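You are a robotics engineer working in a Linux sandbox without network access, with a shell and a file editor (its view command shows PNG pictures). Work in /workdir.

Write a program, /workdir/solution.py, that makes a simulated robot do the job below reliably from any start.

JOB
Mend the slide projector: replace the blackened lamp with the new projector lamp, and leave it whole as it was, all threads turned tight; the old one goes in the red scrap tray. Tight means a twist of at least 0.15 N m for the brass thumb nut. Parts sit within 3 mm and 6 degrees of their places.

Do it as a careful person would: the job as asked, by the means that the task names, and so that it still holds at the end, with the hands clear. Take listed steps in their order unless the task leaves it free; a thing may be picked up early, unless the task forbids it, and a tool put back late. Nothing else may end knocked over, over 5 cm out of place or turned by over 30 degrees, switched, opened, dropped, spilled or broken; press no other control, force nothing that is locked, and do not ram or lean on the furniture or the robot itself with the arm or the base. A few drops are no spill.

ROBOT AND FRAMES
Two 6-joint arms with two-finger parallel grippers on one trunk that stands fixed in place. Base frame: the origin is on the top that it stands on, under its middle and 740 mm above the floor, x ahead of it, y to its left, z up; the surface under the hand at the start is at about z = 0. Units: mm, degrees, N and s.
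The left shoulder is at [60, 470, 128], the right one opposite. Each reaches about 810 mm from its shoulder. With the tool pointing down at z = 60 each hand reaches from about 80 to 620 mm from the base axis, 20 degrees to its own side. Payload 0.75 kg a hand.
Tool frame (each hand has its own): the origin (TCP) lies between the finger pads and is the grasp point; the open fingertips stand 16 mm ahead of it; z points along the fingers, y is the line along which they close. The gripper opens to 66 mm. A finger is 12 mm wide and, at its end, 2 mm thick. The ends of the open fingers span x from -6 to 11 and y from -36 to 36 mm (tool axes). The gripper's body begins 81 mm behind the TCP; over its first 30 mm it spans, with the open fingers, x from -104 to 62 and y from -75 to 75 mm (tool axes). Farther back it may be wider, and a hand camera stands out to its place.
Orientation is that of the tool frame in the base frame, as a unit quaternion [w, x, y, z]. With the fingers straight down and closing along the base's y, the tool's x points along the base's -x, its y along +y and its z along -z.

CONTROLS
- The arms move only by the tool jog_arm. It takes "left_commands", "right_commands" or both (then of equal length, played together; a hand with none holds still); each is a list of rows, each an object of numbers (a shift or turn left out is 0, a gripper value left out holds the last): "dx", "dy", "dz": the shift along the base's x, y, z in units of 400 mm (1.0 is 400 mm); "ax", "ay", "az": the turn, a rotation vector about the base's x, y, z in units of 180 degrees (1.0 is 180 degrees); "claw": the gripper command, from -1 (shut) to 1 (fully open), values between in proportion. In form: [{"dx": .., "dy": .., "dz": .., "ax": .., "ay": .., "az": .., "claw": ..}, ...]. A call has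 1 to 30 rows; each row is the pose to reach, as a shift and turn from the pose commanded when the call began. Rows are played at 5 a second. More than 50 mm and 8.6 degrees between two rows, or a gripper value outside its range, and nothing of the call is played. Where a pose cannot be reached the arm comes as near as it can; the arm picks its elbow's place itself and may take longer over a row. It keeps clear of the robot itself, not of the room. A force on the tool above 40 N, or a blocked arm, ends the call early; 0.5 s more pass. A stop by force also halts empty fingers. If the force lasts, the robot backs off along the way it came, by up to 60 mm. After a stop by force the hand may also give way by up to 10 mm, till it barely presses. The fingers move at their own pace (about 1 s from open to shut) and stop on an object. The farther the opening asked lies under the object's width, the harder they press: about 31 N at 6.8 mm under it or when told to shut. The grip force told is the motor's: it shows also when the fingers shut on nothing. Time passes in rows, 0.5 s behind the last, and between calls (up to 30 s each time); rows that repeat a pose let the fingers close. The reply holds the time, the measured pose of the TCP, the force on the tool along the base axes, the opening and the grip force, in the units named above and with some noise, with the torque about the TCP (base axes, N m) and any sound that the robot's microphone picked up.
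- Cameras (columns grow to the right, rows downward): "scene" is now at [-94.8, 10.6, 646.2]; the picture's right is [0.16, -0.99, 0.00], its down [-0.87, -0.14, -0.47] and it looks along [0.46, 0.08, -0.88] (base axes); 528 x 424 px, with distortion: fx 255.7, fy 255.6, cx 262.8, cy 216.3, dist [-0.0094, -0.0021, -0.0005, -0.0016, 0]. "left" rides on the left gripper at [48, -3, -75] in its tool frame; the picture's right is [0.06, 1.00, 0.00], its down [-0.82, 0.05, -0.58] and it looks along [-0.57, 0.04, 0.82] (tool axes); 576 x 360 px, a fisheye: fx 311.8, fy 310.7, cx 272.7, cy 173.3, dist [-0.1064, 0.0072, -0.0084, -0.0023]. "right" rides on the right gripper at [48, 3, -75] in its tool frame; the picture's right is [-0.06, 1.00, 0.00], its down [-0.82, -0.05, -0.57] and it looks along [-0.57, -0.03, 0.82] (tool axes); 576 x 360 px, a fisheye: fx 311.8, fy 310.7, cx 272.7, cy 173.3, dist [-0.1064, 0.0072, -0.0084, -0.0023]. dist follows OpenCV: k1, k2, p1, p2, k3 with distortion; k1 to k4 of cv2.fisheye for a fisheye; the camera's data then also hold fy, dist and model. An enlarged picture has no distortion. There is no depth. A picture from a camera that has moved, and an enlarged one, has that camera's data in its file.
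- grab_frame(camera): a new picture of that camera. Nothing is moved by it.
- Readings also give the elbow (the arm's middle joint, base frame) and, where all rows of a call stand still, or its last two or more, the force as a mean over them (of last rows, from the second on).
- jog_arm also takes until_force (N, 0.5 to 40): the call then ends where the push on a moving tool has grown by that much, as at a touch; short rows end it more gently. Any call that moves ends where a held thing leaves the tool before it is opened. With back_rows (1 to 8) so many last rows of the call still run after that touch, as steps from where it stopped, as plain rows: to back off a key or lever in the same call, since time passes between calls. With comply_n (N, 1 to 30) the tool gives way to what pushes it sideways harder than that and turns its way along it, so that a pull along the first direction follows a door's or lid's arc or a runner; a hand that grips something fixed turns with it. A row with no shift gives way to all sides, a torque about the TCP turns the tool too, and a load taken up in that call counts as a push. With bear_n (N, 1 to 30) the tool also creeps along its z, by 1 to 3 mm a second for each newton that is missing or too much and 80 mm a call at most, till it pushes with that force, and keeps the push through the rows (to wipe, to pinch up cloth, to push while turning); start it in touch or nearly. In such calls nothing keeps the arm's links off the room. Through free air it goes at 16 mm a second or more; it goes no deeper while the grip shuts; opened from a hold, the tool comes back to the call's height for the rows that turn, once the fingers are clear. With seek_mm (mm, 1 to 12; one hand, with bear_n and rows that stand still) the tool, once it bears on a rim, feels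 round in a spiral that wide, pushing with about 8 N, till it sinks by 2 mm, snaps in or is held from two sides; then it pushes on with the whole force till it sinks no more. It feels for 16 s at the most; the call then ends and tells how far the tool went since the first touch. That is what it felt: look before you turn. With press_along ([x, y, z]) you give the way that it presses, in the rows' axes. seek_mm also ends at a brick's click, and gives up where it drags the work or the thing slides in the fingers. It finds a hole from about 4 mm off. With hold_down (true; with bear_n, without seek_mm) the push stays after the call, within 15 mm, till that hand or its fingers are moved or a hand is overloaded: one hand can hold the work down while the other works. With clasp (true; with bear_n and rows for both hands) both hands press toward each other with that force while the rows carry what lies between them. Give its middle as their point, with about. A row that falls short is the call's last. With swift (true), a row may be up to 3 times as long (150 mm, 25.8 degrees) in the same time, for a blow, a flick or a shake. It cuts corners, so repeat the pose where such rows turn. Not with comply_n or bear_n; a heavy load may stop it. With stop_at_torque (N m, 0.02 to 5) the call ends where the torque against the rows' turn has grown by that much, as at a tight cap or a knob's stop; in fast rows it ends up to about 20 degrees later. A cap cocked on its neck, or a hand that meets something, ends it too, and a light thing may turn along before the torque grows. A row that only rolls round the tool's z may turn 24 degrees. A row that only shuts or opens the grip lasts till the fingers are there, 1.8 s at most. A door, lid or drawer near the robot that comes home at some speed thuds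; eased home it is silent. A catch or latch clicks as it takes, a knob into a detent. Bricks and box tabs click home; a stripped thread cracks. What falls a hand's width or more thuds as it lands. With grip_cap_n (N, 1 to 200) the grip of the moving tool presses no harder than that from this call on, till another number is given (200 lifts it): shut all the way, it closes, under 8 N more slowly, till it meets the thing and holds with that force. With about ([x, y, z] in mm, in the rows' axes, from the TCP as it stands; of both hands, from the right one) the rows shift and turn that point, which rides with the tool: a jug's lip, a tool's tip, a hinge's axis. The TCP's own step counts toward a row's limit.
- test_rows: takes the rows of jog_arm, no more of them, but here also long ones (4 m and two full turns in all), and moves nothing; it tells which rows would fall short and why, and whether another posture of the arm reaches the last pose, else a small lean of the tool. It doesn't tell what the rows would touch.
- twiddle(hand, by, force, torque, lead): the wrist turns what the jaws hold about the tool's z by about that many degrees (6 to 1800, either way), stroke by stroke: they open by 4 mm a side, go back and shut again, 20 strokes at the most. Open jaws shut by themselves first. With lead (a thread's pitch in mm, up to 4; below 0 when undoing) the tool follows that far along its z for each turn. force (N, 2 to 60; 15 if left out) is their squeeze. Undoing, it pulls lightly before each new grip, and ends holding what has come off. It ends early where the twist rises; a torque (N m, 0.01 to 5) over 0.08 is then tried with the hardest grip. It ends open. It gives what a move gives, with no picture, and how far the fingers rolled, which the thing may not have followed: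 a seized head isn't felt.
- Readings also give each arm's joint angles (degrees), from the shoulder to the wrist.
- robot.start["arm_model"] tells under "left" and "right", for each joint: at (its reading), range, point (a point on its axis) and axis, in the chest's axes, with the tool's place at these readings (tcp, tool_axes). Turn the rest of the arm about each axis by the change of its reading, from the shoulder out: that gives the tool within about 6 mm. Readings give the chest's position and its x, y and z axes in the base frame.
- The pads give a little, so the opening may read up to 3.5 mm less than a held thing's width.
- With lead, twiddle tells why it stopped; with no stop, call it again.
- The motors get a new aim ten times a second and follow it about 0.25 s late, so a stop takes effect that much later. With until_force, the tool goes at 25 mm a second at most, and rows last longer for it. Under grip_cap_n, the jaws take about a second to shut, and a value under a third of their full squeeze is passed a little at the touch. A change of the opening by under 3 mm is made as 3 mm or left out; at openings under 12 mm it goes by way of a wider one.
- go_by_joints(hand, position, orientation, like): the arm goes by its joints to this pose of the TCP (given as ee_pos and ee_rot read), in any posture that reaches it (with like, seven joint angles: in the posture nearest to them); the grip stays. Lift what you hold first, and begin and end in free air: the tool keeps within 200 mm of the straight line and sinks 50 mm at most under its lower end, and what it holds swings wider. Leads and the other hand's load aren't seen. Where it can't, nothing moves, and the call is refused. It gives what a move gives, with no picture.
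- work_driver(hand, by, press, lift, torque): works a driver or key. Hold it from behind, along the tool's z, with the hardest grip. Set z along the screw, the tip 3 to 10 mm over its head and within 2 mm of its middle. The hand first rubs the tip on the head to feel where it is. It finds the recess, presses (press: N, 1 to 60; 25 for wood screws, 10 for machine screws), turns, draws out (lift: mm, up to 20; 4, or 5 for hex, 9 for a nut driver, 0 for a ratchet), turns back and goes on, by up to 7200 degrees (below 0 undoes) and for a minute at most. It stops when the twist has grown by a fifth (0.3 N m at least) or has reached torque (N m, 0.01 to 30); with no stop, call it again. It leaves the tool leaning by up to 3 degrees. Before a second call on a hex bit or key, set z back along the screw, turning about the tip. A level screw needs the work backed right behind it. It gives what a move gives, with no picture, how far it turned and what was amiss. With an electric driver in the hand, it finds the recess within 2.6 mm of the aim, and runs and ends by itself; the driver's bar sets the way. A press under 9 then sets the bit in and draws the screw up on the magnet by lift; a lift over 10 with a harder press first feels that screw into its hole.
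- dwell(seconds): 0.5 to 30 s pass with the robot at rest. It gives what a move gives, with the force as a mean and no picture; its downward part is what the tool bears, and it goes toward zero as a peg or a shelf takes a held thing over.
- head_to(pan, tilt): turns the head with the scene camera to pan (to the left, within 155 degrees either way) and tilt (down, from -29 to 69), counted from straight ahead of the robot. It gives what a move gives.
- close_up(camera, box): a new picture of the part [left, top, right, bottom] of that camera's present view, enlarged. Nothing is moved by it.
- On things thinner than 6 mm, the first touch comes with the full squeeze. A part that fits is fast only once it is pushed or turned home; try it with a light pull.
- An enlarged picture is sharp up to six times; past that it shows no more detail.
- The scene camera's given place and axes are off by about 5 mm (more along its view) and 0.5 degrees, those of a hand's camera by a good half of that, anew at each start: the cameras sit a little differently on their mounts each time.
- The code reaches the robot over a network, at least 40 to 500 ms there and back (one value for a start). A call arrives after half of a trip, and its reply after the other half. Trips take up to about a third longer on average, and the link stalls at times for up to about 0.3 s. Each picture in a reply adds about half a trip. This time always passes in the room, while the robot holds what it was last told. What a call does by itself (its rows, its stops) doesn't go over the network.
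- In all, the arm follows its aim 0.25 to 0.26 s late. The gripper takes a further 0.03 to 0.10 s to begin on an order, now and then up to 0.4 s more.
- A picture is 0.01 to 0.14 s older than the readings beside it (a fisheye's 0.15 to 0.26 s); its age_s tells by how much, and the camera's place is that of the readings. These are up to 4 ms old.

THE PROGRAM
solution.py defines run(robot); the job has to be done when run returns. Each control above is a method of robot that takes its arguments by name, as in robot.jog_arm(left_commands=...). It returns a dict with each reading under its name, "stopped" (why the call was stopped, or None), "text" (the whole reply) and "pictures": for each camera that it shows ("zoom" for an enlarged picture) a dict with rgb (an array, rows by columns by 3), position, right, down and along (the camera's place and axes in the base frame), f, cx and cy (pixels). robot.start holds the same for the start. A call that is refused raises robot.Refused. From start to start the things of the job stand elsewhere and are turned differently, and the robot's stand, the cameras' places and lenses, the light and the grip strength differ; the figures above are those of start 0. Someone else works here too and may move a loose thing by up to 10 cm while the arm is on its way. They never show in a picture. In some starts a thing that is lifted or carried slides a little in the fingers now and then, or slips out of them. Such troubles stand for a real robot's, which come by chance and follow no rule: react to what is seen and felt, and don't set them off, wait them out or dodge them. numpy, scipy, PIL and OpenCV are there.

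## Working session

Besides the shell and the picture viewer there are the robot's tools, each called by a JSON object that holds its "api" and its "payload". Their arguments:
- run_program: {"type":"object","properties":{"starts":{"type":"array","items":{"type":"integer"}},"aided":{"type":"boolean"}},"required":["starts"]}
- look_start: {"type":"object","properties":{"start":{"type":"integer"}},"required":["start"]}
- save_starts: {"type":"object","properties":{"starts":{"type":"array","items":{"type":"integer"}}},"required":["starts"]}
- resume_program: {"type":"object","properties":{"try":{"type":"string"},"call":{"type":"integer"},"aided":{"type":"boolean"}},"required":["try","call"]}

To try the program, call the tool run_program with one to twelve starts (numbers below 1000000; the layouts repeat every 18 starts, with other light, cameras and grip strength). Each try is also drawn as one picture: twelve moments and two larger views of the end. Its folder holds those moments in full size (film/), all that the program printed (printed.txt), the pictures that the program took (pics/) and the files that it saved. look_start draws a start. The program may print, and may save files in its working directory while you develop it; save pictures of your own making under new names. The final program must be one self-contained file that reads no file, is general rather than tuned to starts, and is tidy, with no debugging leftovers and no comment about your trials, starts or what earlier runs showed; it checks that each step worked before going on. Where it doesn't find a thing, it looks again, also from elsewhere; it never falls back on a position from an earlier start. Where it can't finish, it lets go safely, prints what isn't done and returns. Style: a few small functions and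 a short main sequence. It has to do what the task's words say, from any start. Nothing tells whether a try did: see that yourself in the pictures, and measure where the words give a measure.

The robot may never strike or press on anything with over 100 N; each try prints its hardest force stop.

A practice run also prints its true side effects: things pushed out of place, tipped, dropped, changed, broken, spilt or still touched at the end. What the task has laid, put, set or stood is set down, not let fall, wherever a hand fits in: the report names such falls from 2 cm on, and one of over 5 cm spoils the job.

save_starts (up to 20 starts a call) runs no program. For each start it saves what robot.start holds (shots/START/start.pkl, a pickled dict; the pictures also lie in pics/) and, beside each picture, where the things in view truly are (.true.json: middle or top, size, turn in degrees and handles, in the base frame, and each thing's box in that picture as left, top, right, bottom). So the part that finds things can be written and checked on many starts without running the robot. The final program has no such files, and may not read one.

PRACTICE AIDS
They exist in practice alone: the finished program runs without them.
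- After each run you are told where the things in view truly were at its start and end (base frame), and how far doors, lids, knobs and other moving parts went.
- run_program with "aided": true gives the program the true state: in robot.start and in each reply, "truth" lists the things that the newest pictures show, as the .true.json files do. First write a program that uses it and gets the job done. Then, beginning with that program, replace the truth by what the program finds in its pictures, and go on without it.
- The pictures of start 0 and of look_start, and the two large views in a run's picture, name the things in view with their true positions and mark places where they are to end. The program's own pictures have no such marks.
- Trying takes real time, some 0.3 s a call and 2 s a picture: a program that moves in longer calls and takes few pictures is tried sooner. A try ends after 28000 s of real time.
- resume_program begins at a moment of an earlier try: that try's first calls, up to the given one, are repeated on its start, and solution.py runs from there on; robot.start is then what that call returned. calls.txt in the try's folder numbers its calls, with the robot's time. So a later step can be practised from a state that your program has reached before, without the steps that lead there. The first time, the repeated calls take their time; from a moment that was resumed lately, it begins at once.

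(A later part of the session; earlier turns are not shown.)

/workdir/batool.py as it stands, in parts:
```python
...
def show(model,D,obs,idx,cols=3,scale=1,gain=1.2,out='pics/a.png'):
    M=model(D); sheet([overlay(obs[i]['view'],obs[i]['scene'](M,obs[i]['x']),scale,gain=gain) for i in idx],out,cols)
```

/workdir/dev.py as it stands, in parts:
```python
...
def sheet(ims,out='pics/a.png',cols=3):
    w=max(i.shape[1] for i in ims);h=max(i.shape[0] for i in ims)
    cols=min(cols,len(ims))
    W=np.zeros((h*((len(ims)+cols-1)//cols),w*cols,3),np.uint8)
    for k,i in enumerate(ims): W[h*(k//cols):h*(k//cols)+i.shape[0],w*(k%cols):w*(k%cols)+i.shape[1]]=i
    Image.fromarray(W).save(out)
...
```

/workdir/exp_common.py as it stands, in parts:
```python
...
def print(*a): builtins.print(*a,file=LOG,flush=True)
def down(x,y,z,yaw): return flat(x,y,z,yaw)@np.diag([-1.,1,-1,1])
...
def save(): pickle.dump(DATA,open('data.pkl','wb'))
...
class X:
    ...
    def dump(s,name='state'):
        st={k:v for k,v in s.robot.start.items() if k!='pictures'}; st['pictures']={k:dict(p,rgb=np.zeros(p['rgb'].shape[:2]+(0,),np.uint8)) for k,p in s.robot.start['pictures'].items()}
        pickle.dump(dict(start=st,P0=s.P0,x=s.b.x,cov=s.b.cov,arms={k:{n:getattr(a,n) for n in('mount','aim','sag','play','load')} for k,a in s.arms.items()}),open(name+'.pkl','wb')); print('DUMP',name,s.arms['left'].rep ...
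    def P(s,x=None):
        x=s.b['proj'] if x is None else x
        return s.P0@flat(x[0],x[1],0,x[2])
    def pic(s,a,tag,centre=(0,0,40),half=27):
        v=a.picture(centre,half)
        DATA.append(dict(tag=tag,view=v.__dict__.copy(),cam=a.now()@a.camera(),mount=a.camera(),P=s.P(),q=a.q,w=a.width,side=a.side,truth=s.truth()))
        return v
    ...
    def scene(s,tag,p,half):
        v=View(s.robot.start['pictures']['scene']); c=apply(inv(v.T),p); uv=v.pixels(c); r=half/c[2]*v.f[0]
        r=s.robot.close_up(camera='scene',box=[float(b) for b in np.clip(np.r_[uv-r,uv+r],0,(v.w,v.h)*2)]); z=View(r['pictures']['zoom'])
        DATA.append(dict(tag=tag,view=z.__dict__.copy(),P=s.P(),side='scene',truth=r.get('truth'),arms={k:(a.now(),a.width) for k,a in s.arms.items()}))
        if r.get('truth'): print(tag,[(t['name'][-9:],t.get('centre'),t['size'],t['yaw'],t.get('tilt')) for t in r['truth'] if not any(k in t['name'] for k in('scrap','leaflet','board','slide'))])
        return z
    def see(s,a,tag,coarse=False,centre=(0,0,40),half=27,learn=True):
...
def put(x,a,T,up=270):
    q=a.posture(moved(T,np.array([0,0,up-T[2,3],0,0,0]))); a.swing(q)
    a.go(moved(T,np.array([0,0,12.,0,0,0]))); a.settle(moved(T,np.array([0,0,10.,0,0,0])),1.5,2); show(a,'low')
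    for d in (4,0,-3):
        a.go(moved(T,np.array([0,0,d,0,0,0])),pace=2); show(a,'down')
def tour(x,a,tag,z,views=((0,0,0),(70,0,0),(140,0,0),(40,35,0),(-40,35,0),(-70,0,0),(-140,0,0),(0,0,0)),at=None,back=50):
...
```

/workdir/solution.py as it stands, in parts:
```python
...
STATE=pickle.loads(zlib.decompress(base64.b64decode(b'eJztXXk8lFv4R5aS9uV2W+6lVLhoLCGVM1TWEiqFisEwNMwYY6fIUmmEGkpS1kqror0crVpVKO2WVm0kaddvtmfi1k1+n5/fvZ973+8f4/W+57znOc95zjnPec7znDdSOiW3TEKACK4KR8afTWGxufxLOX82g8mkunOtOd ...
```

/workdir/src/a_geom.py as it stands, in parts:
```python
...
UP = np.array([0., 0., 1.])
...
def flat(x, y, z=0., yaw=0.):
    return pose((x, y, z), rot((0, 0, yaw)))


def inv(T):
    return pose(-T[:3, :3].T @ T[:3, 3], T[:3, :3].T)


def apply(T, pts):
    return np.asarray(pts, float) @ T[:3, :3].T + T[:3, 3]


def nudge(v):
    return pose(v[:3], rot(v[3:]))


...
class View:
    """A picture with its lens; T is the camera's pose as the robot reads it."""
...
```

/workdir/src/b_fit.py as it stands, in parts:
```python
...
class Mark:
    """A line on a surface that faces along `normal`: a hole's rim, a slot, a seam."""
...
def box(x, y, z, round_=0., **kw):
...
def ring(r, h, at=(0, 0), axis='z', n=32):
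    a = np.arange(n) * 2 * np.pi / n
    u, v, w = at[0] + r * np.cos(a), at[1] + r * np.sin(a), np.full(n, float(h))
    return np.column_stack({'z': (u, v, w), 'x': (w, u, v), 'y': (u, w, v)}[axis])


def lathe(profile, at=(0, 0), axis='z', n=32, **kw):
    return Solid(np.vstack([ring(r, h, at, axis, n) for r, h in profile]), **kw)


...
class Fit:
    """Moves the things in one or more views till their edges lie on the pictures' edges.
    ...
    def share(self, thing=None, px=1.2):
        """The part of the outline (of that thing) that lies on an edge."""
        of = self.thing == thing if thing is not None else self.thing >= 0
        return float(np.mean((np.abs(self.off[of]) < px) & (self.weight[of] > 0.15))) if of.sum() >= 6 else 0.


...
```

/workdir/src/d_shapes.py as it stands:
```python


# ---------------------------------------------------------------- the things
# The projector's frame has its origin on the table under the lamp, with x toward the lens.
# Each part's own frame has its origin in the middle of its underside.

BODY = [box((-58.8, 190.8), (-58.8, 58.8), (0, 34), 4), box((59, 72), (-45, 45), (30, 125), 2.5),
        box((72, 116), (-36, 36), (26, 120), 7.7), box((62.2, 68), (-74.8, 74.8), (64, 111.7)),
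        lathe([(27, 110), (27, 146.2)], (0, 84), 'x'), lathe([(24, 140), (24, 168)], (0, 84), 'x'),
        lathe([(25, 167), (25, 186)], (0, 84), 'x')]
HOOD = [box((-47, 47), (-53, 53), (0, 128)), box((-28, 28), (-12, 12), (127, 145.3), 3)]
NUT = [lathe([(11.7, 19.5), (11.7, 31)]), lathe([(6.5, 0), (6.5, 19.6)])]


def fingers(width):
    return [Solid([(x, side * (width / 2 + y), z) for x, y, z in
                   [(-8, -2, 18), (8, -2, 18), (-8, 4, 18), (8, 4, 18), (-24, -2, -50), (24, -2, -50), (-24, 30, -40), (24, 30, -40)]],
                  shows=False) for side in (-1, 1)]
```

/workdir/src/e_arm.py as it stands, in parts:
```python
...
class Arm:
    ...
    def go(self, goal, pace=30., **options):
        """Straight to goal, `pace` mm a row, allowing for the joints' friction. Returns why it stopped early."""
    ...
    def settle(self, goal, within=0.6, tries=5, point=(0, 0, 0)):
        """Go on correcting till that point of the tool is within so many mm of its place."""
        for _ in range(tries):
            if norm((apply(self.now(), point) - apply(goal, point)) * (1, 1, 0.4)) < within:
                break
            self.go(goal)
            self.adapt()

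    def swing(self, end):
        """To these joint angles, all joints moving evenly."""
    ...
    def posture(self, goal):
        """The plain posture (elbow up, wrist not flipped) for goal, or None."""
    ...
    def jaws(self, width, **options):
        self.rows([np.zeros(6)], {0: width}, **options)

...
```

```bash
cd /workdir && cat exp_common.py dev.py batool.py mkexp.sh mkres.py mont.py; ls e*.py
```

```text
import pickle, builtins
np.set_printoptions(precision=2,suppress=True,linewidth=200)
LOG=open('log.txt','w')
def print(*a): builtins.print(*a,file=LOG,flush=True)
def down(x,y,z,yaw): return flat(x,y,z,yaw)@np.diag([-1.,1,-1,1])
DATA=[]
def save(): pickle.dump(DATA,open('data.pkl','wb'))
def show(a,tag=''):
    r=a.reply;h=a.side
    T=inv(a.X.P())@a.now()
    print(tag,'t',r['time_s'],'P',T[:3,3].round(1),'lean',np.degrees(T[:2,2]).round(1),'j6',round(a.q[5]),'F',r[h+'_force'],'M',r[h+'_ft_torque'],'w',r[h+'_gripper_width'],r[h+'_finger_force'],r['stopped'],[l for l in r['text'].split('\n') if not l.startswith(('left_','right_','chest','head','time_s','left joints','right joints'))])
class X:
    def __init__(s,robot,state=None):
        s.robot=robot
        if state:
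            reply=robot.start; robot.start=state['start']
        if state: s.P0=state['P0']
        else:
            h={t['name']:t for t in robot.start['truth']}['lamp hood']; s.P0=flat(h['centre'][0],h['centre'][1],0,h['yaw'])
        s.b=Belief(left=ARM_SPREAD,right=ARM_SPREAD,proj=np.array([.4,.4,.4]))
        s.arms={k:Arm(robot,k,s.b) for k in('left','right')}
        for a in s.arms.values(): a.X=s
        s.on=[(BODY,np.eye(4)),(HOOD,flat(0,0,34)),(NUT,flat(0,38,162)),(NUT,flat(0,-38,162))]
        if state:
            s.b.x,s.b.cov=state['x'],state['cov']
            for k,a in s.arms.items():
                a.__dict__.update(state['arms'][k]); a.take_in(robot.dwell(seconds=.5))
    def dump(s,name='state'):
        st={k:v for k,v in s.robot.start.items() if k!='pictures'}; st['pictures']={k:dict(p,rgb=np.zeros(p['rgb'].shape[:2]+(0,),np.uint8)) for k,p in s.robot.start['pictures'].items()}
        pickle.dump(dict(start=st,P0=s.P0,x=s.b.x,cov=s.b.cov,arms={k:{n:getattr(a,n) for n in('mount','aim','sag','play','load')} for k,a in s.arms.items()}),open(name+'.pkl','wb')); print('DUMP',name,s.arms['left'].reply['time_s'],s.arms['right'].reply['time_s'])
    def P(s,x=None):
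        x=s.b['proj'] if x is None else x
        return s.P0@flat(x[0],x[1],0,x[2])
    def pic(s,a,tag,centre=(0,0,40),half=27):
        v=a.picture(centre,half)
        DATA.append(dict(tag=tag,view=v.__dict__.copy(),cam=a.now()@a.camera(),mount=a.camera(),P=s.P(),q=a.q,w=a.width,side=a.side,truth=s.truth()))
        return v
    def truth(s): return None
    def scene(s,tag,p,half):
        v=View(s.robot.start['pictures']['scene']); c=apply(inv(v.T),p); uv=v.pixels(c); r=half/c[2]*v.f[0]
        r=s.robot.close_up(camera='scene',box=[float(b) for b in np.clip(np.r_[uv-r,uv+r],0,(v.w,v.h)*2)]); z=View(r['pictures']['zoom'])
        DATA.append(dict(tag=tag,view=z.__dict__.copy(),P=s.P(),side='scene',truth=r.get('truth'),arms={k:(a.now(),a.width) for k,a in s.arms.items()}))
        if r.get('truth'): print(tag,[(t['name'][-9:],t.get('centre'),t['size'],t['yaw'],t.get('tilt')) for t in r['truth'] if not any(k in t['name'] for k in('scrap','leaflet','board','slide'))])
        return z
    def see(s,a,tag,coarse=False,centre=(0,0,40),half=27,learn=True):
        v=s.pic(a,tag,centre,half); q=a.q.copy(); load=a.load
        C=inv(s.P())@a.now()@a.camera()
        sc=lambda x:[[(m,inv(C@nudge(x))@T) for m,T in s.on]+[(fingers(a.width),inv(a.camera()))]]
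        used=range(len(s.on)); best=None
        for sh in (shifts(v,sc(np.zeros(6))[0],used,80) if coarse else [np.zeros(3)]):
            f=Fit([v],sc,[15]*3+[6]*3 if coarse else [3]*3+[1]*3,used,x=np.r_[0,0,0,sh],steps=(10,8,6,4,3,2,1.5,1.5))
            if best is None or f.share()>best.share(): best=f
        print(tag,'seen',best.x,round(best.share(),2))
        M=inv(C@nudge(best.x))
        def miss(x,p):
            d=M@inv(s.P(p))@a.true(q,x,load)@a.camera(x); return np.r_[d[:3,3],rotvec(d)]
        o=((a.side,'proj'),miss,best.cov+np.diag([.15]*3+[.04]*3)**2)
        if learn and best.share()>.5: s.b.learn([o])
        DATA[-1]['cam']=s.P()@inv(M); DATA[-1]['P']=s.P()
        return o
    def calibrate(s,a):
        x0,c0=s.b.x.copy(),s.b.cov.copy(); O=[]
        P=s.P(); base=np.degrees(np.arctan2(*(P[:2,3]-a.chain.shoulder[:2])[::-1]))
        for i,(dyaw,tilt,z) in enumerate([(0,0,290),(80,0,250),(0,30,260),(-80,0,250),(0,0,240)]):
            T=down(*P[:2,3],190,base+dyaw)@nudge([0,0,0,0,-tilt,0])@pose((25,0,190-z))
            q=a.posture(T)
            if q is None: continue
            a.swing(q); O.append(s.see(a,f'cal{i}',i<2))
        s.b.x,s.b.cov=x0,c0; s.b.learn(O)
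        print(s.b[a.side],s.b['proj'])

def undo(x,a,y,verbose=False):
    def at(z,j6):
        T=x.P()@down(0,y,z,0); q=a.posture(T)
        return T@nudge([0,0,0,0,0,-(j6-q[5])])
    a.jaws(33)
    a.swing(a.posture(at(225,-160))); x.see(a,'above')
    a.settle(at(225,-160),1); a.go(at(191,-160),pace=10); z=191
    for k in range(12):
        a.settle(at(z,-160),1.,3)
        if verbose: show(a,'set')
        a.rows([np.zeros(6)]+a.roll(-320,.9),{0:0},grip_cap_n=20)
        if verbose: show(a,' turn')
        if k>=5:
            T=a.now(); aim=a.aim; a.go(moved(T,np.array([0,0,4.,0,0,0]))); show(a,' pull')
            if a.now()[2,3]-T[2,3]>2: break
            a.rows([gap(a.aim,aim)])
        a.rows([np.zeros(6)]+a.roll(320),{0:33}); z+=.9
        if verbose: show(a,' back'); print(a.aimed()-a.q,a.sag,a.play)
    a.go(moved(a.now(),np.array([0,0,40.,0,0,0])),pace=8); show(a,'lifted')
def put(x,a,T,up=270):
    q=a.posture(moved(T,np.array([0,0,up-T[2,3],0,0,0]))); a.swing(q)
    a.go(moved(T,np.array([0,0,12.,0,0,0]))); a.settle(moved(T,np.array([0,0,10.,0,0,0])),1.5,2); show(a,'low')
    for d in (4,0,-3):
        a.go(moved(T,np.array([0,0,d,0,0,0])),pace=2); show(a,'down')
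def tour(x,a,tag,z,views=((0,0,0),(70,0,0),(140,0,0),(40,35,0),(-40,35,0),(-70,0,0),(-140,0,0),(0,0,0)),at=None,back=50):
    P=x.P() if at is None else at; base=np.degrees(np.arctan2(*(P[:2,3]-a.chain.shoulder[:2])[::-1]))
    for i,(dyaw,tilt,dz) in enumerate(views):
        T=down(*P[:2,3],z,base+dyaw)@nudge([0,0,0,0,-tilt,0])@pose((15,0,-back-dz))
        q=a.posture(T)
        if q is None: continue
        a.swing(q)
        if at is None: x.see(a,f'{tag}{i}',centre=(-5,0,50),learn=False)
        else: x.pic(a,f'{tag}{i}',centre=(-5,0,50))
import json,pickle,glob,os,sys,time
from PIL import Image
for _f in sorted(glob.glob('/workdir/src/[a-y]_*.py')): exec(compile(open(_f).read(),_f,'exec'))
np.set_printoptions(precision=2,suppress=True,linewidth=200)
def loadpic(path):
    path=path.replace('.png','')
    d=json.load(open(path+'.json')); d['rgb']=np.array(Image.open(path+'.png').convert('RGB'))
    return View(d)
def crop(im,box,scale,grid=20):
    if isinstance(im,str): im=np.array(Image.open(im).convert('RGB'))
    l,t,r,b=box
    c=cv2.resize(im[t:b,l:r],None,fx=scale,fy=scale,interpolation=cv2.INTER_CUBIC)
    if grid:
      for x in range((l//grid+1)*grid,r,grid):
        X=int((x-l+.5)*scale); cv2.line(c,(X,0),(X,8),(255,255,0),1); cv2.putText(c,str(x),(X-10,20),0,.35,(255,255,0))
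      for y in range((t//grid+1)*grid,b,grid):
        Y=int((y-t+.5)*scale); cv2.line(c,(0,Y),(8,Y),(255,255,0),1); cv2.putText(c,str(y),(10,Y+4),0,.35,(255,255,0))
    return c
def overlay(view,things,scale=1.5,step=4,gain=1.0,used=None):
    im=cv2.resize(np.clip(view.rgb*gain,0,255).astype(np.uint8),None,fx=scale,fy=scale,interpolation=cv2.INTER_CUBIC)
    rows=outline(view,things,used if used is not None else range(len(things)),step)
    if len(rows):
      uv=view.pixels(placed(rows,[T for _,T in things]))
      cols=[(255,0,255),(255,255,0),(0,255,255),(255,60,60),(80,255,80),(255,255,255)]
      for r,p in zip(rows,uv):
        p=(p+.5)*scale-.5
        cv2.circle(im,(int(p[0]*16),int(p[1]*16)),10,cols[int(r[0])%6],-1,cv2.LINE_AA,4)
    return im
def sheet(ims,out='pics/a.png',cols=3):
    w=max(i.shape[1] for i in ims);h=max(i.shape[0] for i in ims)
    cols=min(cols,len(ims))
    W=np.zeros((h*((len(ims)+cols-1)//cols),w*cols,3),np.uint8)
    for k,i in enumerate(ims): W[h*(k//cols):h*(k//cols)+i.shape[0],w*(k%cols):w*(k%cols)+i.shape[1]]=i
    Image.fromarray(W).save(out)
def hit(view,Tc,uv,axis,val):
    """point where pixel's ray meets plane; Tc = camera pose in object frame"""
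    r=view.rays(np.array(uv,float))@Tc[:3,:3].T
    t=(val-Tc[axis,3])/r[...,axis]
    return Tc[:3,3]+r*t[...,None]
from dev import *
def repoint(rows,things):
    out=rows.copy()
    for k in np.unique(rows[:,0]).astype(int):
        for j in np.unique(rows[rows[:,0]==k,1]).astype(int):
            m=(rows[:,0]==k)&(rows[:,1]==j); p=things[k][0][j].pts
            a,b=p[rows[m,2].astype(int)],p[rows[m,3].astype(int)]
            out[m,5:8]=a+rows[m,4:5]*(b-a)
    return out
def ba(model,D,free,obs,steps=(5,4,3,2,2,1.5,1.5),sig=3.,verbose=True):
    """obs: list of dict(view, scene(M,x)->things, spread, used, x)"""
    D=dict(D); D00=dict(D)
    for px in steps:
        M=model(D); Ms=[model({**D,k:D[k]+.02}) for k in free]
        H=np.eye(len(free))/sig**2; g=-np.array([D[k]-D00[k] for k in free])/sig**2; keep=[];sh=[]
        for o in obs:
            v=o['view']; sc=lambda x:[o['scene'](M,x)]
            f=Fit([v],sc,o['spread'],o['used'],x=o['x'],steps=(px,px) )
            o['x']=f.x; o['fit']=f; sh.append(f.share())
            if f.share()<o.get('min',.2): continue
            off=f.misses(f.x); n=len(f.x)
            Jx=np.column_stack([(f.misses(f.x+d)-off)/.01 for d in .01*np.eye(n)])
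            Jd=[]
            for m in Ms:
                th=o['scene'](m,f.x); r=repoint(f.rows[0],th)
                Jd.append((((v.pixels(placed(r,[T for _,T in th]))-f.found[0][0])*f.found[0][1]).sum(1)-off)/.02)
            Jd=np.array(Jd).T
            w=f.weight/(1+(off/(.5*px))**2)/4
            A=Jx.T@(Jx*w[:,None])+np.diag(np.array(o['spread'],float)**-2); B=Jx.T@(Jd*w[:,None])
            AiB=np.linalg.solve(A,B)
            H+=Jd.T@(Jd*w[:,None])-B.T@AiB
            g-=Jd.T@(w*off)-AiB.T@(Jx.T@(w*off)+f.x/np.array(o['spread'],float)**2)
        d=np.linalg.solve(H,g)*1.5
        for k,x in zip(free,d): D[k]=round(float(D[k]+x),2)
        if verbose: print(px,round(np.mean(sh),3),round(np.abs(d).max(),2))
    sd=np.sqrt(np.diag(np.linalg.inv(H)))
    print(' '.join(f'{k}={D[k]}({s:.2f})' for k,s in zip(free,sd)))
    return D
def show(model,D,obs,idx,cols=3,scale=1,gain=1.2,out='pics/a.png'):
    M=model(D); sheet([overlay(obs[i]['view'],obs[i]['scene'](M,obs[i]['x']),scale,gain=gain) for i in idx],out,cols)
#!/bin/bash
cd /workdir; cat src/[a-y]_*.py exp_common.py "$1" > solution.py
import sys,pickle,base64,zlib
st=open(sys.argv[1],'rb').read()
s=open('solution.py').read()
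open('solution.py','w').write(s+'\nimport base64,zlib\nSTATE=pickle.loads(zlib.decompress(base64.b64decode(%r)))\n'%base64.b64encode(zlib.compress(st)))
import sys
from PIL import Image
def mont(out,files,cols=3,scale=1):
    ims=[Image.open(f).convert('RGB') for f in files]
    if scale!=1: ims=[i.resize((int(i.width*scale),int(i.height*scale)),Image.LANCZOS) for i in ims]
    w=max(i.width for i in ims);h=max(i.height for i in ims)
    W=Image.new('RGB',(w*cols,h*((len(ims)+cols-1)//cols)))
    for k,i in enumerate(ims): W.paste(i,(w*(k%cols),h*(k//cols)))
    W.save(out)
if __name__=='__main__':
    mont(sys.argv[1],sys.argv[4:],int(sys.argv[2]),float(sys.argv[3]))
e1.py
e2.py
e3.py
e4.py
e5.py
e6.py
err0.py
err1.py
exp_common.py
```

```bash
cd /workdir && cat e5.py e6.py; cat runs/009_start0/log.txt | cut -c1-260 | tail -30; cat ba2.py m0.py; python3 - <<'E'
from dev import *
D=pickle.load(open('runs/009_start0/data.pkl','rb'))
print([d['tag'] for d in D])
sheet([d['view']['rgb'] for d in D][:9],'pics/a.png',3)
E
```

```text
def run(robot):
    x=X(robot); a=x.arms['left']
    try:
        x.calibrate(a); x.dump('s0')
        for y,spot in ((38,(330,130)),(-38,(330,70))):
            undo(x,a,y,y>0); x.pic(a,'nut',(0,0,15),14); x.dump(f'nut{y}')
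            x.scene('s',apply(x.P(),(0,0,190)),80)
            put(x,a,down(*spot,28,-50))
            a.jaws(40); show(a,'open'); x.pic(a,'stood')
            a.go(down(*spot,260,-50)); x.on.pop(2)
        x.dump('nutsoff')
        x.scene('s',apply(x.P(),(0,0,170)),60)
        x.scene('s',(330,100,20),60)
        a.swing(a.posture(x.P()@down(0,0,225,0))); x.see(a,'hood')
        a.go(x.P()@down(0,0,200,0)); a.settle(x.P()@down(0,0,200,0))
        a.go(x.P()@down(0,0,181,0),pace=6); a.settle(x.P()@down(0,0,181,0)); x.see(a,'hood'); show(a,'at')
        a.jaws(0,grip_cap_n=200); show(a,'grip'); x.dump('hoodgrip')
        for z in (190,210,250,290,335):
            a.go(x.P()@down(0,0,z,0),pace=8); show(a,'lift')
        x.pic(a,'hoodup',(0,0,60),45); x.scene('s',apply(x.P(),(0,0,170)),140); x.dump('hoodup')
    finally: save()
def run(robot):
    x=X(robot,STATE); a=x.arms['left']; x.on=x.on[:1]
    try:
        put(x,a,down(385,215,148,-87),330); a.jaws(45); a.go(down(385,215,260,-87))
        tour(x,a,'baf',160)
        x.scene('baf',apply(x.P(),(0,0,100)),100)
        a.jaws(30)
        a.swing(a.posture(x.P()@down(0,0,215,90))); x.see(a,'b90')
        a.settle(x.P()@down(0,0,190,90))
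        x.dump('baf')
    finally: save()
low t 234.8 P [-39.2 238.9 156.5] lean [-0.3 -0.4] j6 -47 F [-5.9, 5.1, -6.8] M [0.03, -0.11, -0.11] w 23.7 31.1 None []
down t 236.2 P [-38.  240.8 152.5] lean [-0.1 -0.1] j6 -47 F [0.6, -0.6, 0.1] M [0.02, 0.04, -0.07] w 23.7 30.8 None []
down t 237.7 P [-37.6 241.2 150.7] lean [0.1 0.1] j6 -47 F [-0.5, -0.8, 5.0] M [-0.05, -0.08, 0.05] w 23.7 31.0 None []
down t 239.1 P [-37.4 241.4 150.4] lean [0.2 0.2] j6 -47 F [0.9, -3.2, 10.3] M [0.23, -0.02, 0.08] w 23.7 31.2 None []
baf0 seen [-0.03  0.37  0.07  0.04 -0.04  0.02] 0.76
baf1 seen [-1.9  -8.69 10.89 -0.28 -0.73 -0.57] 0.65
baf2 seen [-1.23 -1.64 -0.01 -0.75 -0.2   0.21] 0.66
baf3 seen [ 1.79 -0.26  0.18 -0.08 -0.2  -0.05] 0.49
baf4 seen [ 0.23  0.08 -0.29 -0.04 -0.17  0.09] 0.67
baf5 seen [ 0.59  0.54  1.1   0.2  -0.09 -0.01] 0.85
baf6 seen [-1.    0.47  1.67  0.46  0.34  0.23] 0.64
baf7 seen [ 0.4   0.76  0.08  0.1  -0.09  0.  ] 0.76
baf [('p chimney', [146.0, 164.0, 84.0], [44.0, 46.0, 100.0], -87.0, 0), ('at baffle', [146.0, 165.0, 147.0], [82.0, 94.0, 17.0], -87.0, 0), ('lamp hood', [385.0, 213.0, 73.0], [94.0, 106.0, 145.0], -87.0, 0), ('ctor lamp', [234.0, -230.0, 24.0], [32.0, 32.0, 
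b90 seen [ 0.57  0.09  1.68  0.19 -0.22 -0.14] 0.74
DUMP baf 273.0 229.0
from batool import *
from ba0 import *
D=dict(D0,hx=47,hy=53,bx0=-59,bx1=191,by=59,br=4,kx=28,ky=12,kr=3,gx0=59,gx1=72,gy=45,gz=125,gr=2.5,ox0=72,ox1=116,oy=36,oz=120,orr=8,cx0=62.2,cx1=68,cy=75,cz0=64,cz1=111.6,lz=84,l1r=27,l1x=146,l2r=23,l2x=170,l3r=25,l3x=186,nr=11.8,nz=181.5,sr=6.5,nt=193)
out=pickle.load(open('ba0.pkl','rb'))
obs=[]
for o in out:
    v=View(o['e']['pic']); M=model(D)
    o['T'],f=locate(v,M,o['P'],(fingers(),o['hand']))
    obs.append(dict(view=v,scene=lambda M,x,o=o:[(m,inv(o['T']@nudge(x))@o['P']) for m in M]+[(fingers(),o['hand'])],spread=[15]*3+[6]*3,used=[0,1,2],x=np.zeros(6)))
D=ba(model,D,[k for k in D0 if k not in('wr','wz')],obs,steps=(6,5,4,3,2,2,1.5),verbose=False)
for o,b in zip(out,obs): o['T']=o['T']@nudge(b['x']); o['cov']=b['fit'].cov; o['share']=b['fit'].share()
pickle.dump(out,open('ba2.pkl','wb'))
print(np.array([o['share'] for o in out])); print(np.sqrt(np.diag(out[1]['cov'])))
from dev import *
D0=dict(hx=46,hy=53,bx0=-59,bx1=191,by=56,br=5,kx=27,ky=10,kz=179,kr=3,gx0=62,gx1=72,gy=42,gz=135,gr=2,ox0=74,ox1=116,oy=33,oz=122,orr=8,cx0=64,cx1=69,cy=75,cz0=70,cz1=115,lz=90,l1r=28,l1x=148,l2r=24,l2x=172,l3r=27,l3x=191,nr=11.7,nz=180,sr=7,wr=20,wz=90,nt=193)
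def model(d):
    g=type('o',(),d)
    body=[box((g.bx0,g.bx1),(-g.by,g.by),(0,34),g.br),
      box((g.gx0,g.gx1),(-g.gy,g.gy),(34,g.gz),g.gr),
      box((g.ox0,g.ox1),(-g.oy,g.oy),(34,g.oz),g.orr),
      box((g.cx0,g.cx1),(-g.cy,g.cy),(g.cz0,g.cz1)),
      lathe([(g.l1r,110),(g.l1r,g.l1x)],(0,g.lz),'x'),
      lathe([(g.l2r,140),(g.l2r,g.l2x)],(0,g.lz),'x'),
      lathe([(g.l3r,g.l2x),(g.l3r,g.l3x)],(0,g.lz),'x')]
    hood=[box((-g.hx,g.hx),(-g.hy,g.hy),(34,162)),box((-g.kx,g.kx),(-g.ky,g.ky),(155,g.kz),g.kr)]
    nuts=[lathe([(g.nr,g.nz),(g.nr,g.nt)],(0,y)) for y in(-38,38)]+[lathe([(g.sr,162),(g.sr,g.nz)],(0,y)) for y in(-38,38)]
    return body,hood,nuts
['baf0', 'baf1', 'baf2', 'baf3', 'baf4', 'baf5', 'baf6', 'baf7', 'baf', 'b90']
```

View /workdir/pics/a.png

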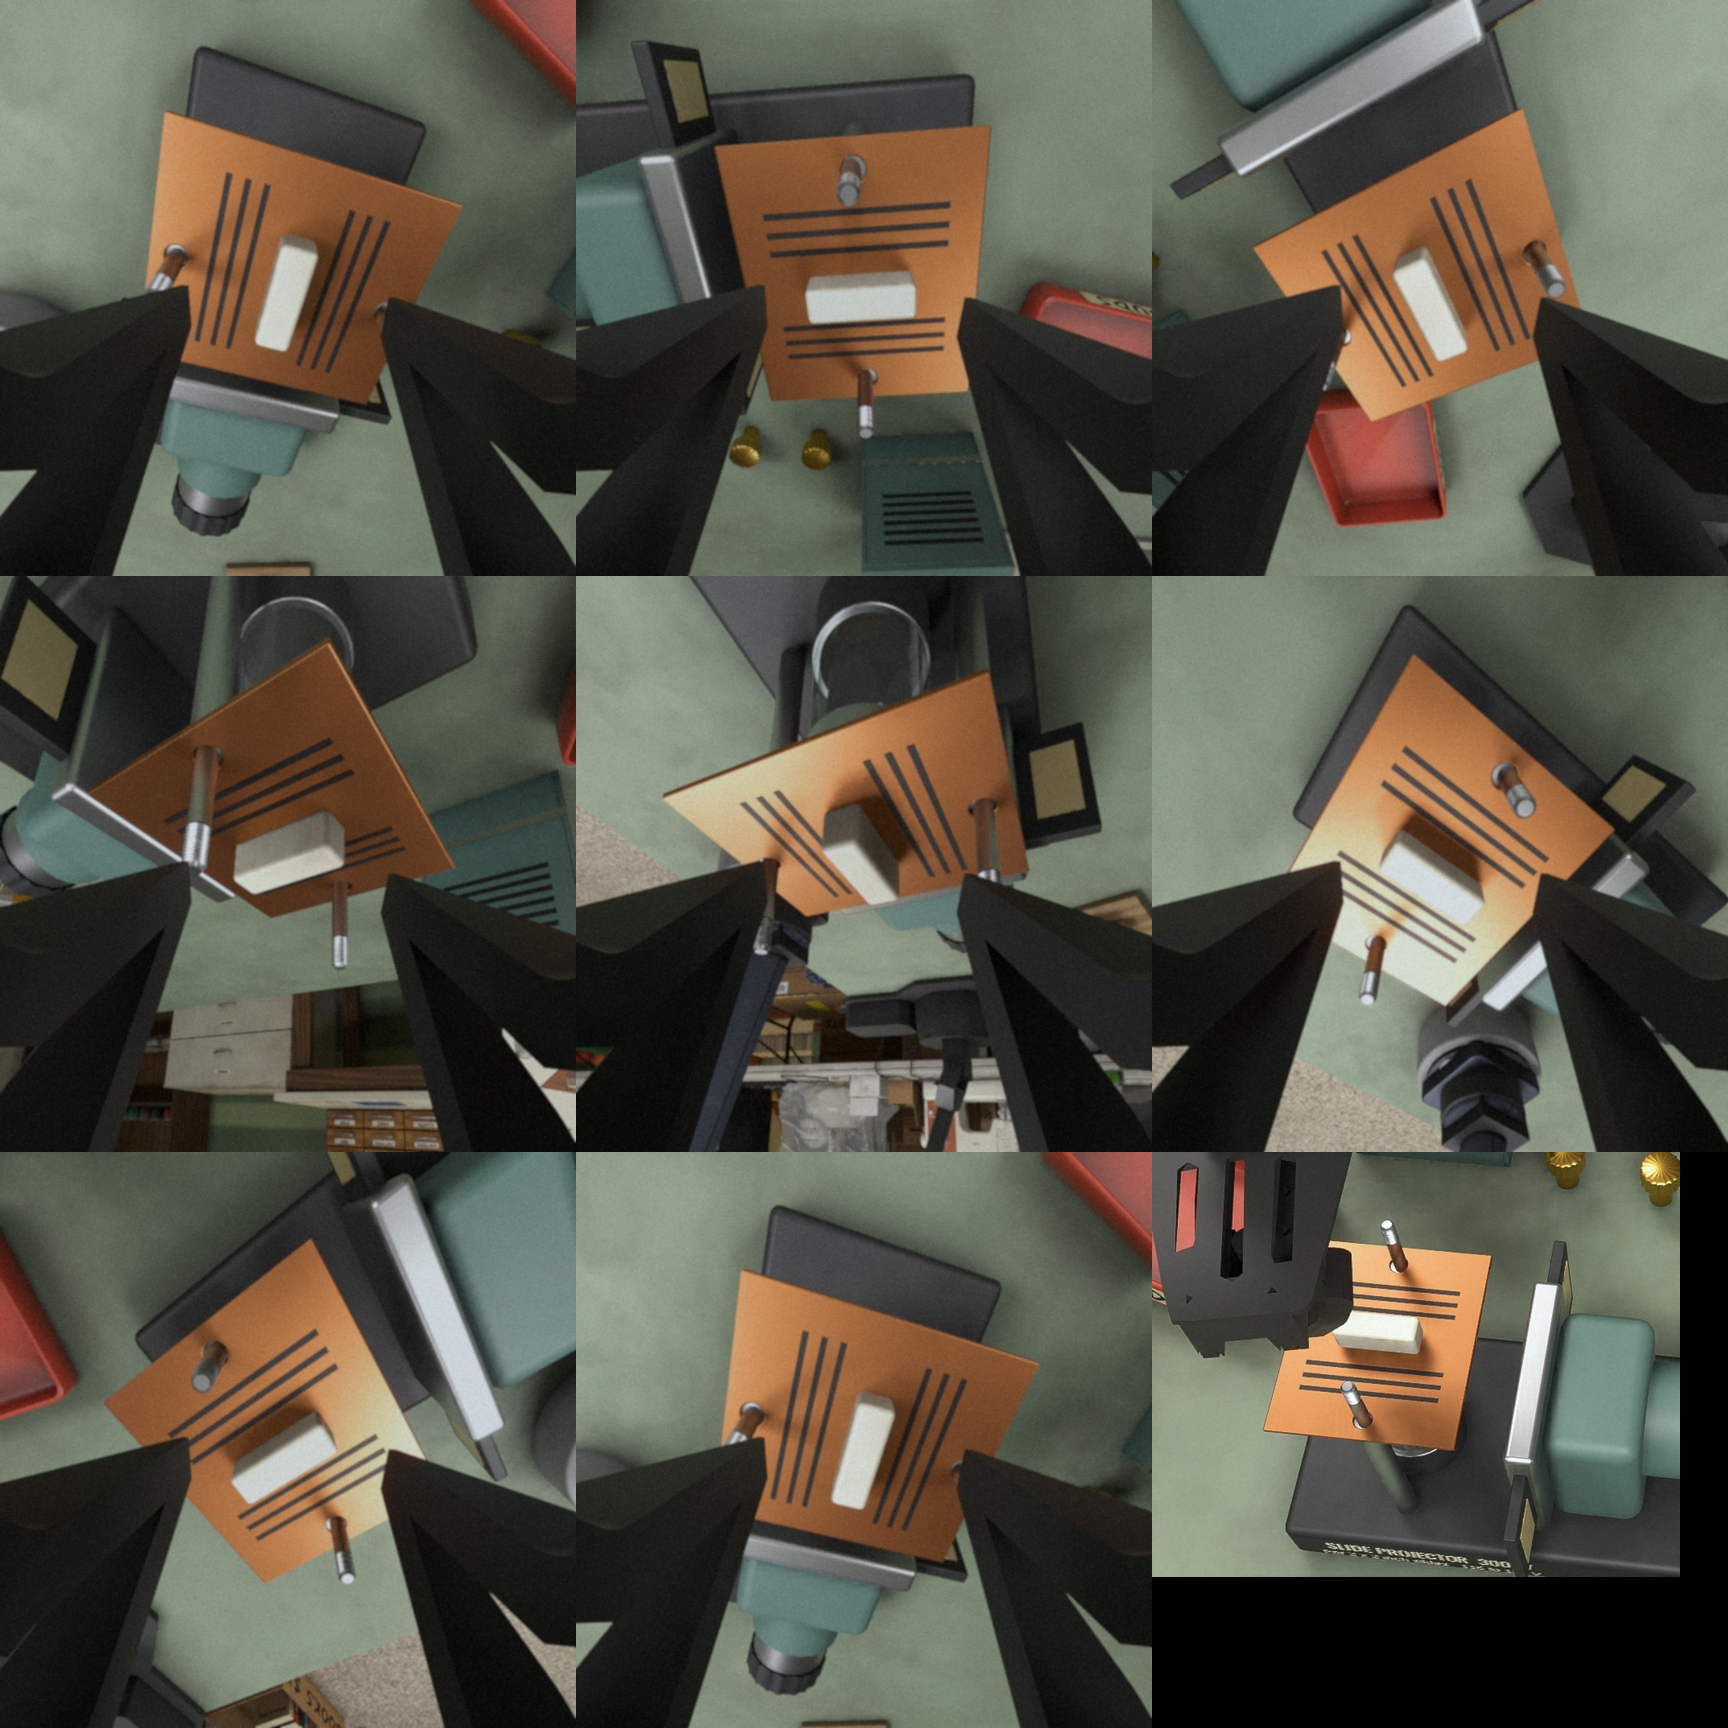

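```bash
cd /workdir && cat >> dev.py <<'E'
def loadrun(run,tags=None):
    D=pickle.load(open(f'/workdir/runs/{run}/data.pkl','rb')); out=[]
    for d in D:
        if tags and not d['tag'].startswith(tags): continue
        v=View.__new__(View); v.__dict__=d['view']; v.__dict__.pop('tones',None); out.append(dict(d,view=v))
    return out
E
cat > ba3.py <<'E'
from batool import *
D=dict(px=41,py=47,z0=138.5,z1=140.5,tx=18,ty=5,tz=155.5,tr=2,sx=27,s0=14,sp=6,sw=1,pr=3,pz=174,pR=4.5,hy=38,hr=4.2)
def model(d):
    g=type('o',(),d)
    posts=[lathe([(g.pr,138),(g.pr,g.pz-1),(g.pr-.7,g.pz)],(0,y*g.hy),n=16) for y in(-1,1)]+[lathe([(g.pR,34),(g.pR,138)],(0,y*g.hy),n=16) for y in(-1,1)]
    baf=[box((-g.px,g.px),(-g.py,g.py),(g.z0,g.z1)),box((-g.tx,g.tx),(-g.ty,g.ty),(g.z1-2,g.tz),g.tr)]
    for s in(-1,1):
        for k in range(3):
            y=s*(g.s0+k*g.sp); baf.append(Mark([(-g.sx,y-g.sw,g.z1),(g.sx,y-g.sw,g.z1),(g.sx,y+g.sw,g.z1),(-g.sx,y+g.sw,g.z1)],UP))
        baf.append(Mark(ring(g.hr,g.z1,(0,s*38),n=16),UP))
    return BODY+posts,baf
R=[d for d in loadrun('009_start0') if d['side']!='scene']
obs=[]
for d in R:
    C=inv(d['P'])@d['cam']
    obs.append(dict(view=d['view'],scene=lambda M,x,C=C,d=d:[(M[0],inv(C@nudge(x[:6]))),(M[1],inv(C@nudge(x[:6]))@flat(0,.7,0,0)),(fingers(d['w']),inv(d['mount']))],spread=[15]*3+[3]*3,used=[0,1],x=np.zeros(6)))
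if __name__=='__main__':
    for o in obs:
        best=max((Fit([o['view']],lambda x:[o['scene'](model(D),x)],o['spread'],o['used'],x=x0,steps=(12,10,8,6,4,3,2)) for x0 in(np.zeros(6),-np.array([-1.9,-8.69,10.89,-0.28,-0.73,-0.57]))),key=lambda f:f.share()); o['x']=best.x
    show(model,D,obs,range(6),gain=1.1)
E
python3 ba3.py
```

```text
(no output)
```

View /workdir/pics/a.png

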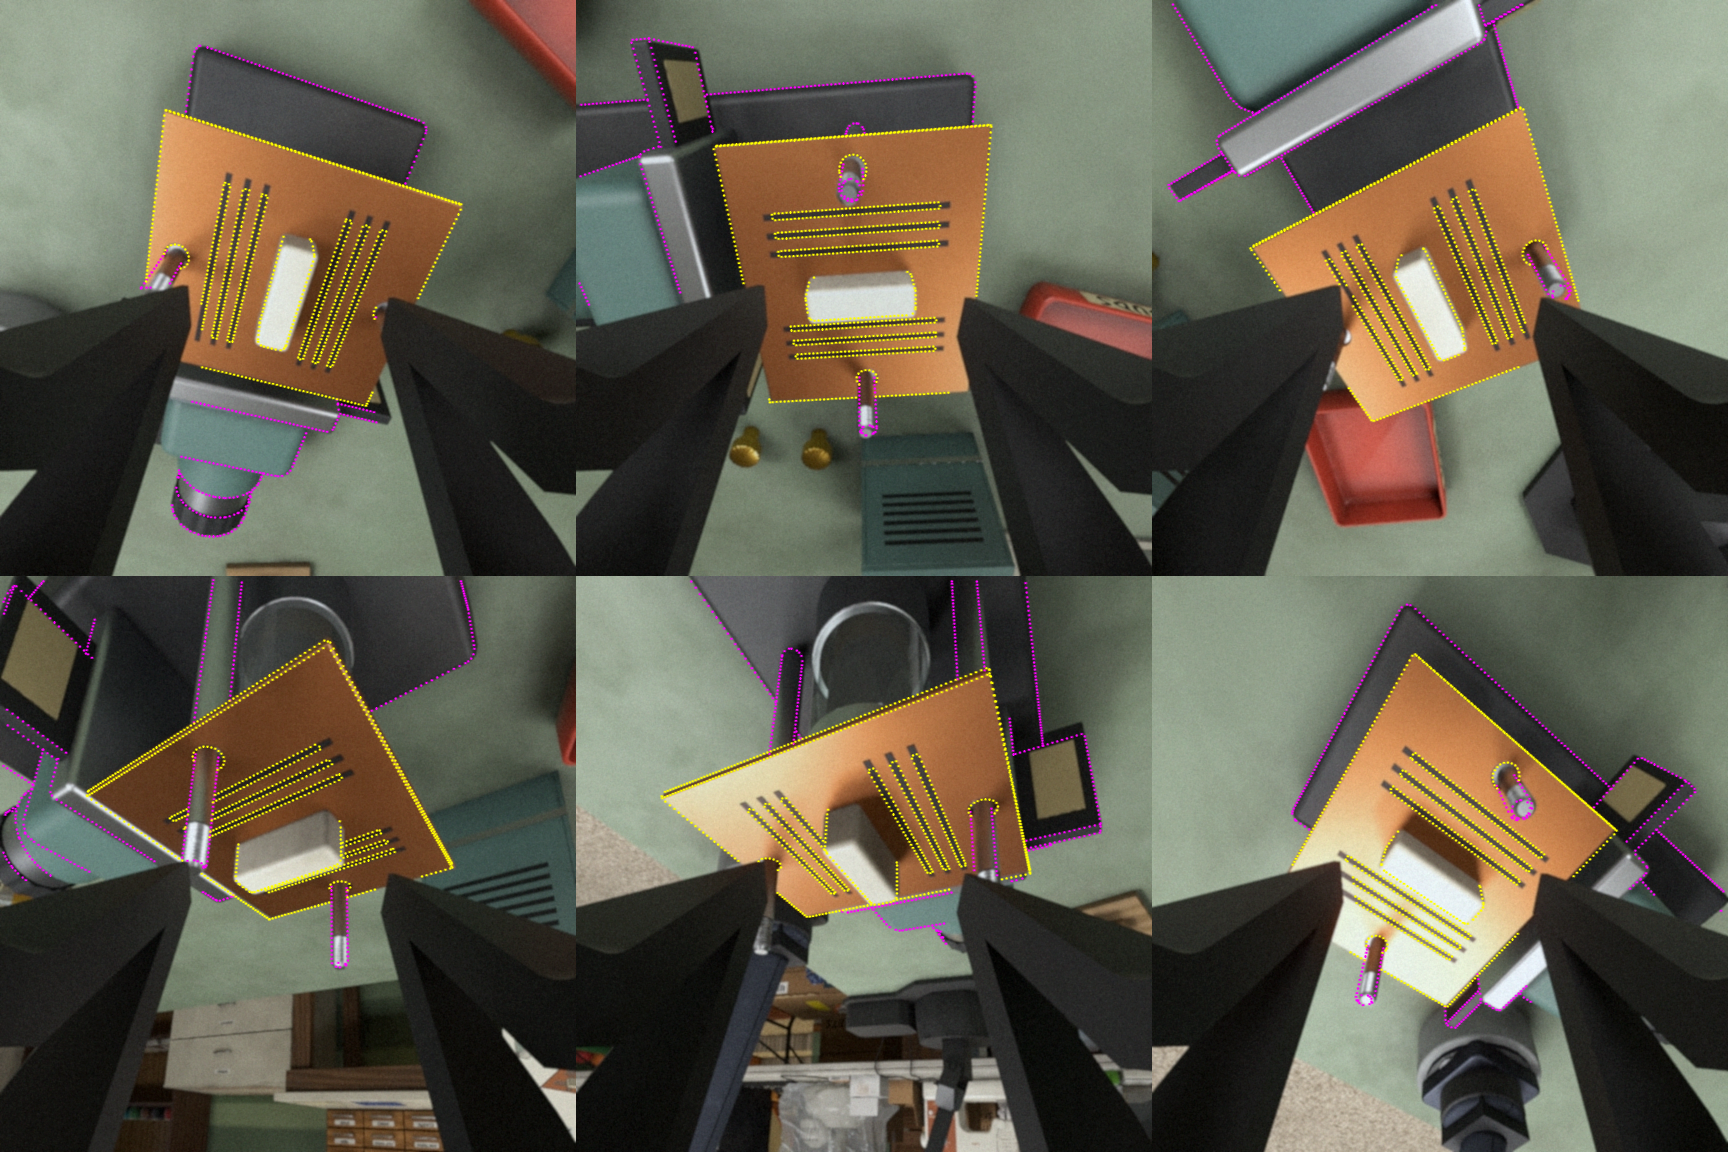

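```bash
cd /workdir && cat > ba3b.py <<'E'
from ba3 import *
import ba3
D=dict(D,sx=29,oy=.7,ox=0,oa=0)
m0=model
def model(d):
    a,b=m0(d); T=flat(d['ox'],d['oy']-.7,0,d['oa'])
    for s in b: s.pts=apply(T,s.pts)
    return a,b
for o in obs:
    best=max((Fit([o['view']],lambda x:[o['scene'](model(D),x)],o['spread'],o['used'],x=x0,steps=(12,10,8,6,4,3,2)) for x0 in(np.zeros(6),)),key=lambda f:f.share()); o['x']=best.x
D=ba(model,D,[k for k in D if k!='hy'],obs,steps=(3,2,2,1.5,1.5),verbose=True)
print([o['x'].round(2) for o in obs])
E
python3 ba3b.py
cat >> src/d_shapes.py <<'E'
E
cat > e7.py <<'E'
def run(robot):
    x=X(robot,STATE); a=x.arms['left']; x.on=x.on[:1]+[(POSTS,np.eye(4)),(BAFFLE,flat(0,0,138.5))]
    try:
        a.jaws(24)
        a.go(x.P()@down(0,0,215,90))
        a.swing(a.posture(x.P()@down(0,0,215,0))); x.see(a,'b0')
        a.settle(x.P()@down(0,0,190,0)); x.see(a,'b1')
        a.go(x.P()@down(0,0,160,0),pace=6); a.settle(x.P()@down(0,0,160,0)); x.see(a,'b2'); show(a,'at')
        a.jaws(0,grip_cap_n=200); show(a,'grip'); x.pic(a,'bgrip')
        for z in (165,180,200,230):
            a.go(x.P()@down(0,0,z,0),pace=5); show(a,'lift'); x.pic(a,'bup')
        x.on.pop()
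        put(x,a,down(360,330,21,-87),260); a.jaws(45); x.pic(a,'bput'); a.go(down(360,330,240,-87))
        tour(x,a,'chim',150)
        x.scene('chim',apply(x.P(),(0,0,100)),100)
        a.swing(a.posture(x.P()@down(0,0,215,90))); x.see(a,'c90')
        x.dump('chim')
    finally: save()
E
```

```text
3 0.774 1.02
2 0.836 0.32
2 0.854 0.33
1.5 0.861 0.39
1.5 0.858 0.09
px=40.86(0.05) py=47.14(0.05) z0=139.25(0.16) z1=140.58(0.13) tx=17.99(0.19) ty=5.87(0.14) tz=155.94(0.28) tr=1.95(0.51) sx=29.88(0.09) s0=14.01(0.02) sp=6.01(0.02) sw=0.87(0.01) pr=2.85(0.04) pz=174.54(0.24) pR=5.56(0.08) hr=4.06(0.07) oy=-0.1(0.05) ox=-0.79(0.05) oa=0.21(0.04)
[array([-0.14, -0.05,  0.04, -0.01,  0.06,  0.02]), array([-1.47,  4.03,  0.38,  0.75,  0.69,  0.45]), array([ 0.7 ,  0.31, -0.5 ,  0.23,  0.34, -0.06]), array([-2.38, -0.08,  0.26, -0.04,  0.43,  0.24]), array([ 0.73,  0.06,  0.93,  0.02, -0.05, -0.09]), array([-0.52, -0.74, -0.82, -0.25,  0.09,  0.06]), array([ 0.83, -0.55, -2.19, -0.47, -0.17, -0.33]), array([-0.35, -0.3 , -0.08, -0.07,  0.11,  0.06]), array([-1.05,  0.05, -1.45, -0.19,  0.35,  0.22])]
```

```bash
cd /workdir && python3 - <<'E'
s=open('src/d_shapes.py').read()
s=s.replace("NUT = [","""POSTS = [lathe(profile, (0, y), n=16) for y in (-38, 38)
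         for profile in ([(5.5, 34), (5.5, 139)], [(2.9, 139), (2.9, 173.5), (2.3, 174.4)])]
BAFFLE = [box((-41, 41), (-47, 47), (0, 1.5)), box((-18, 18), (-6, 6), (0, 17), 2)] + [
    Mark([(-30, y - 0.9, 1.5), (30, y - 0.9, 1.5), (30, y + 0.9, 1.5), (-30, y + 0.9, 1.5)], UP) for y in (-26, -20, -14, 14, 20, 26)]
NUT = [""")
open('src/d_shapes.py','w').write(s)
E
sed -i 's/138.5/139/' e7.py; ./mkexp.sh e7.py; python3 mkres.py runs/009_start0/baf.pkl; tail -3 runs/009_start0/calls.txt | cut -c1-200
```

```text
150 270.9 s jog_arm
151 271.9 s jog_arm
152 273.0 s jog_arm
```

{"api": "resume_program", "payload": {"try": "009_start0", "call": 152, "aided": true}}

```text
start 0: the program crashed; ended at 317 s after 32 calls; force stops 0; side effects: pj hood is still touched; picture: runs/010_start0/film.png
truly, at the start (base frame, mm): slide projector middle [149.0, 99.0, 87.0], turned -87.0 degrees; lamp hood middle [146.0, 164.0, 107.0], turned -87.0 degrees; new projector lamp middle [234.0, -230.0, 24.0], turned -48.0 degrees; brass thumb nut middle [108.0, 163.0, 178.0], turned -87.0 degrees; brass thumb nut middle [184.0, 166.0, 178.0], turned -87.0 degrees; scrap top [260.0, 330.0, 4.0], turned -104.0 degrees; projector leaflet middle [563.0, 394.0, 133.0], turned -96.0 degrees; red scrap tray middle [260.0, 330.0, 15.0], turned -104.0 degrees; spare lamp parts board middle [268.0, -240.0, 11.0], turned -69.0 degrees
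truly, at the end (base frame, mm): slide projector middle [149.0, 99.0, 87.0], turned -87.0 degrees; lamp chimney middle [146.0, 164.0, 84.0], turned -87.0 degrees; copper heat baffle middle [372.0, 325.0, 9.0], turned -86.0 degrees; lamp hood middle [389.0, 210.0, 73.0], turned -87.0 degrees; new projector lamp middle [234.0, -230.0, 24.0], turned -48.0 degrees; brass thumb nut middle [328.0, 71.0, 16.0], turned -139.0 degrees; brass thumb nut middle [331.0, 128.0, 16.0], turned -152.0 degrees; blackened lamp middle [146.0, 164.0, 79.0], turned -87.0 degrees; scrap top [259.0, 330.0, 4.0], turned -104.0 degrees; red scrap tray middle [259.0, 330.0, 15.0], turned -104.0 degrees; projector leaflet middle [563.0, 394.0, 133.0], turned -96.0 degrees; spare lamp parts board middle [268.0, -240.0, 11.0], turned -69.0 degrees
Traceback (most recent call last):
  File "solution.py", line 699, in run
    put(x,a,down(360,330,21,-87),260); a.jaws(45); x.pic(a,'bput'); a.go(down(360,330,240,-87))
                                                                    ~~~~^^^^^^^^^^^^^^^^^^^^^^^
  File "solution.py", line 522, in go
    stopped = self.rows([gap(self.aim, moved(first, way * (i + 1) / n)) for i in range(n)], **options)
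  File "solution.py", line 508, in rows
    stopped = self.call('jog_arm', **{self.side + '_commands': rows}, **options)['stopped']
              ~~~~~~~~~^^^^^^^^^^^^^^^^^^^^^^^^^^^^^^^^^^^^^^^^^^^^^^^^^^^^^^^^^
  File "solution.py", line 493, in call
    self.take_in(getattr(self.robot, name)(**arguments))
                 ~~~~~~~~~~~~~~~~~~~~~~~~~^^^^^^^^^^^^^
Refused: row 1 steps farther than a row can; nothing moved
```

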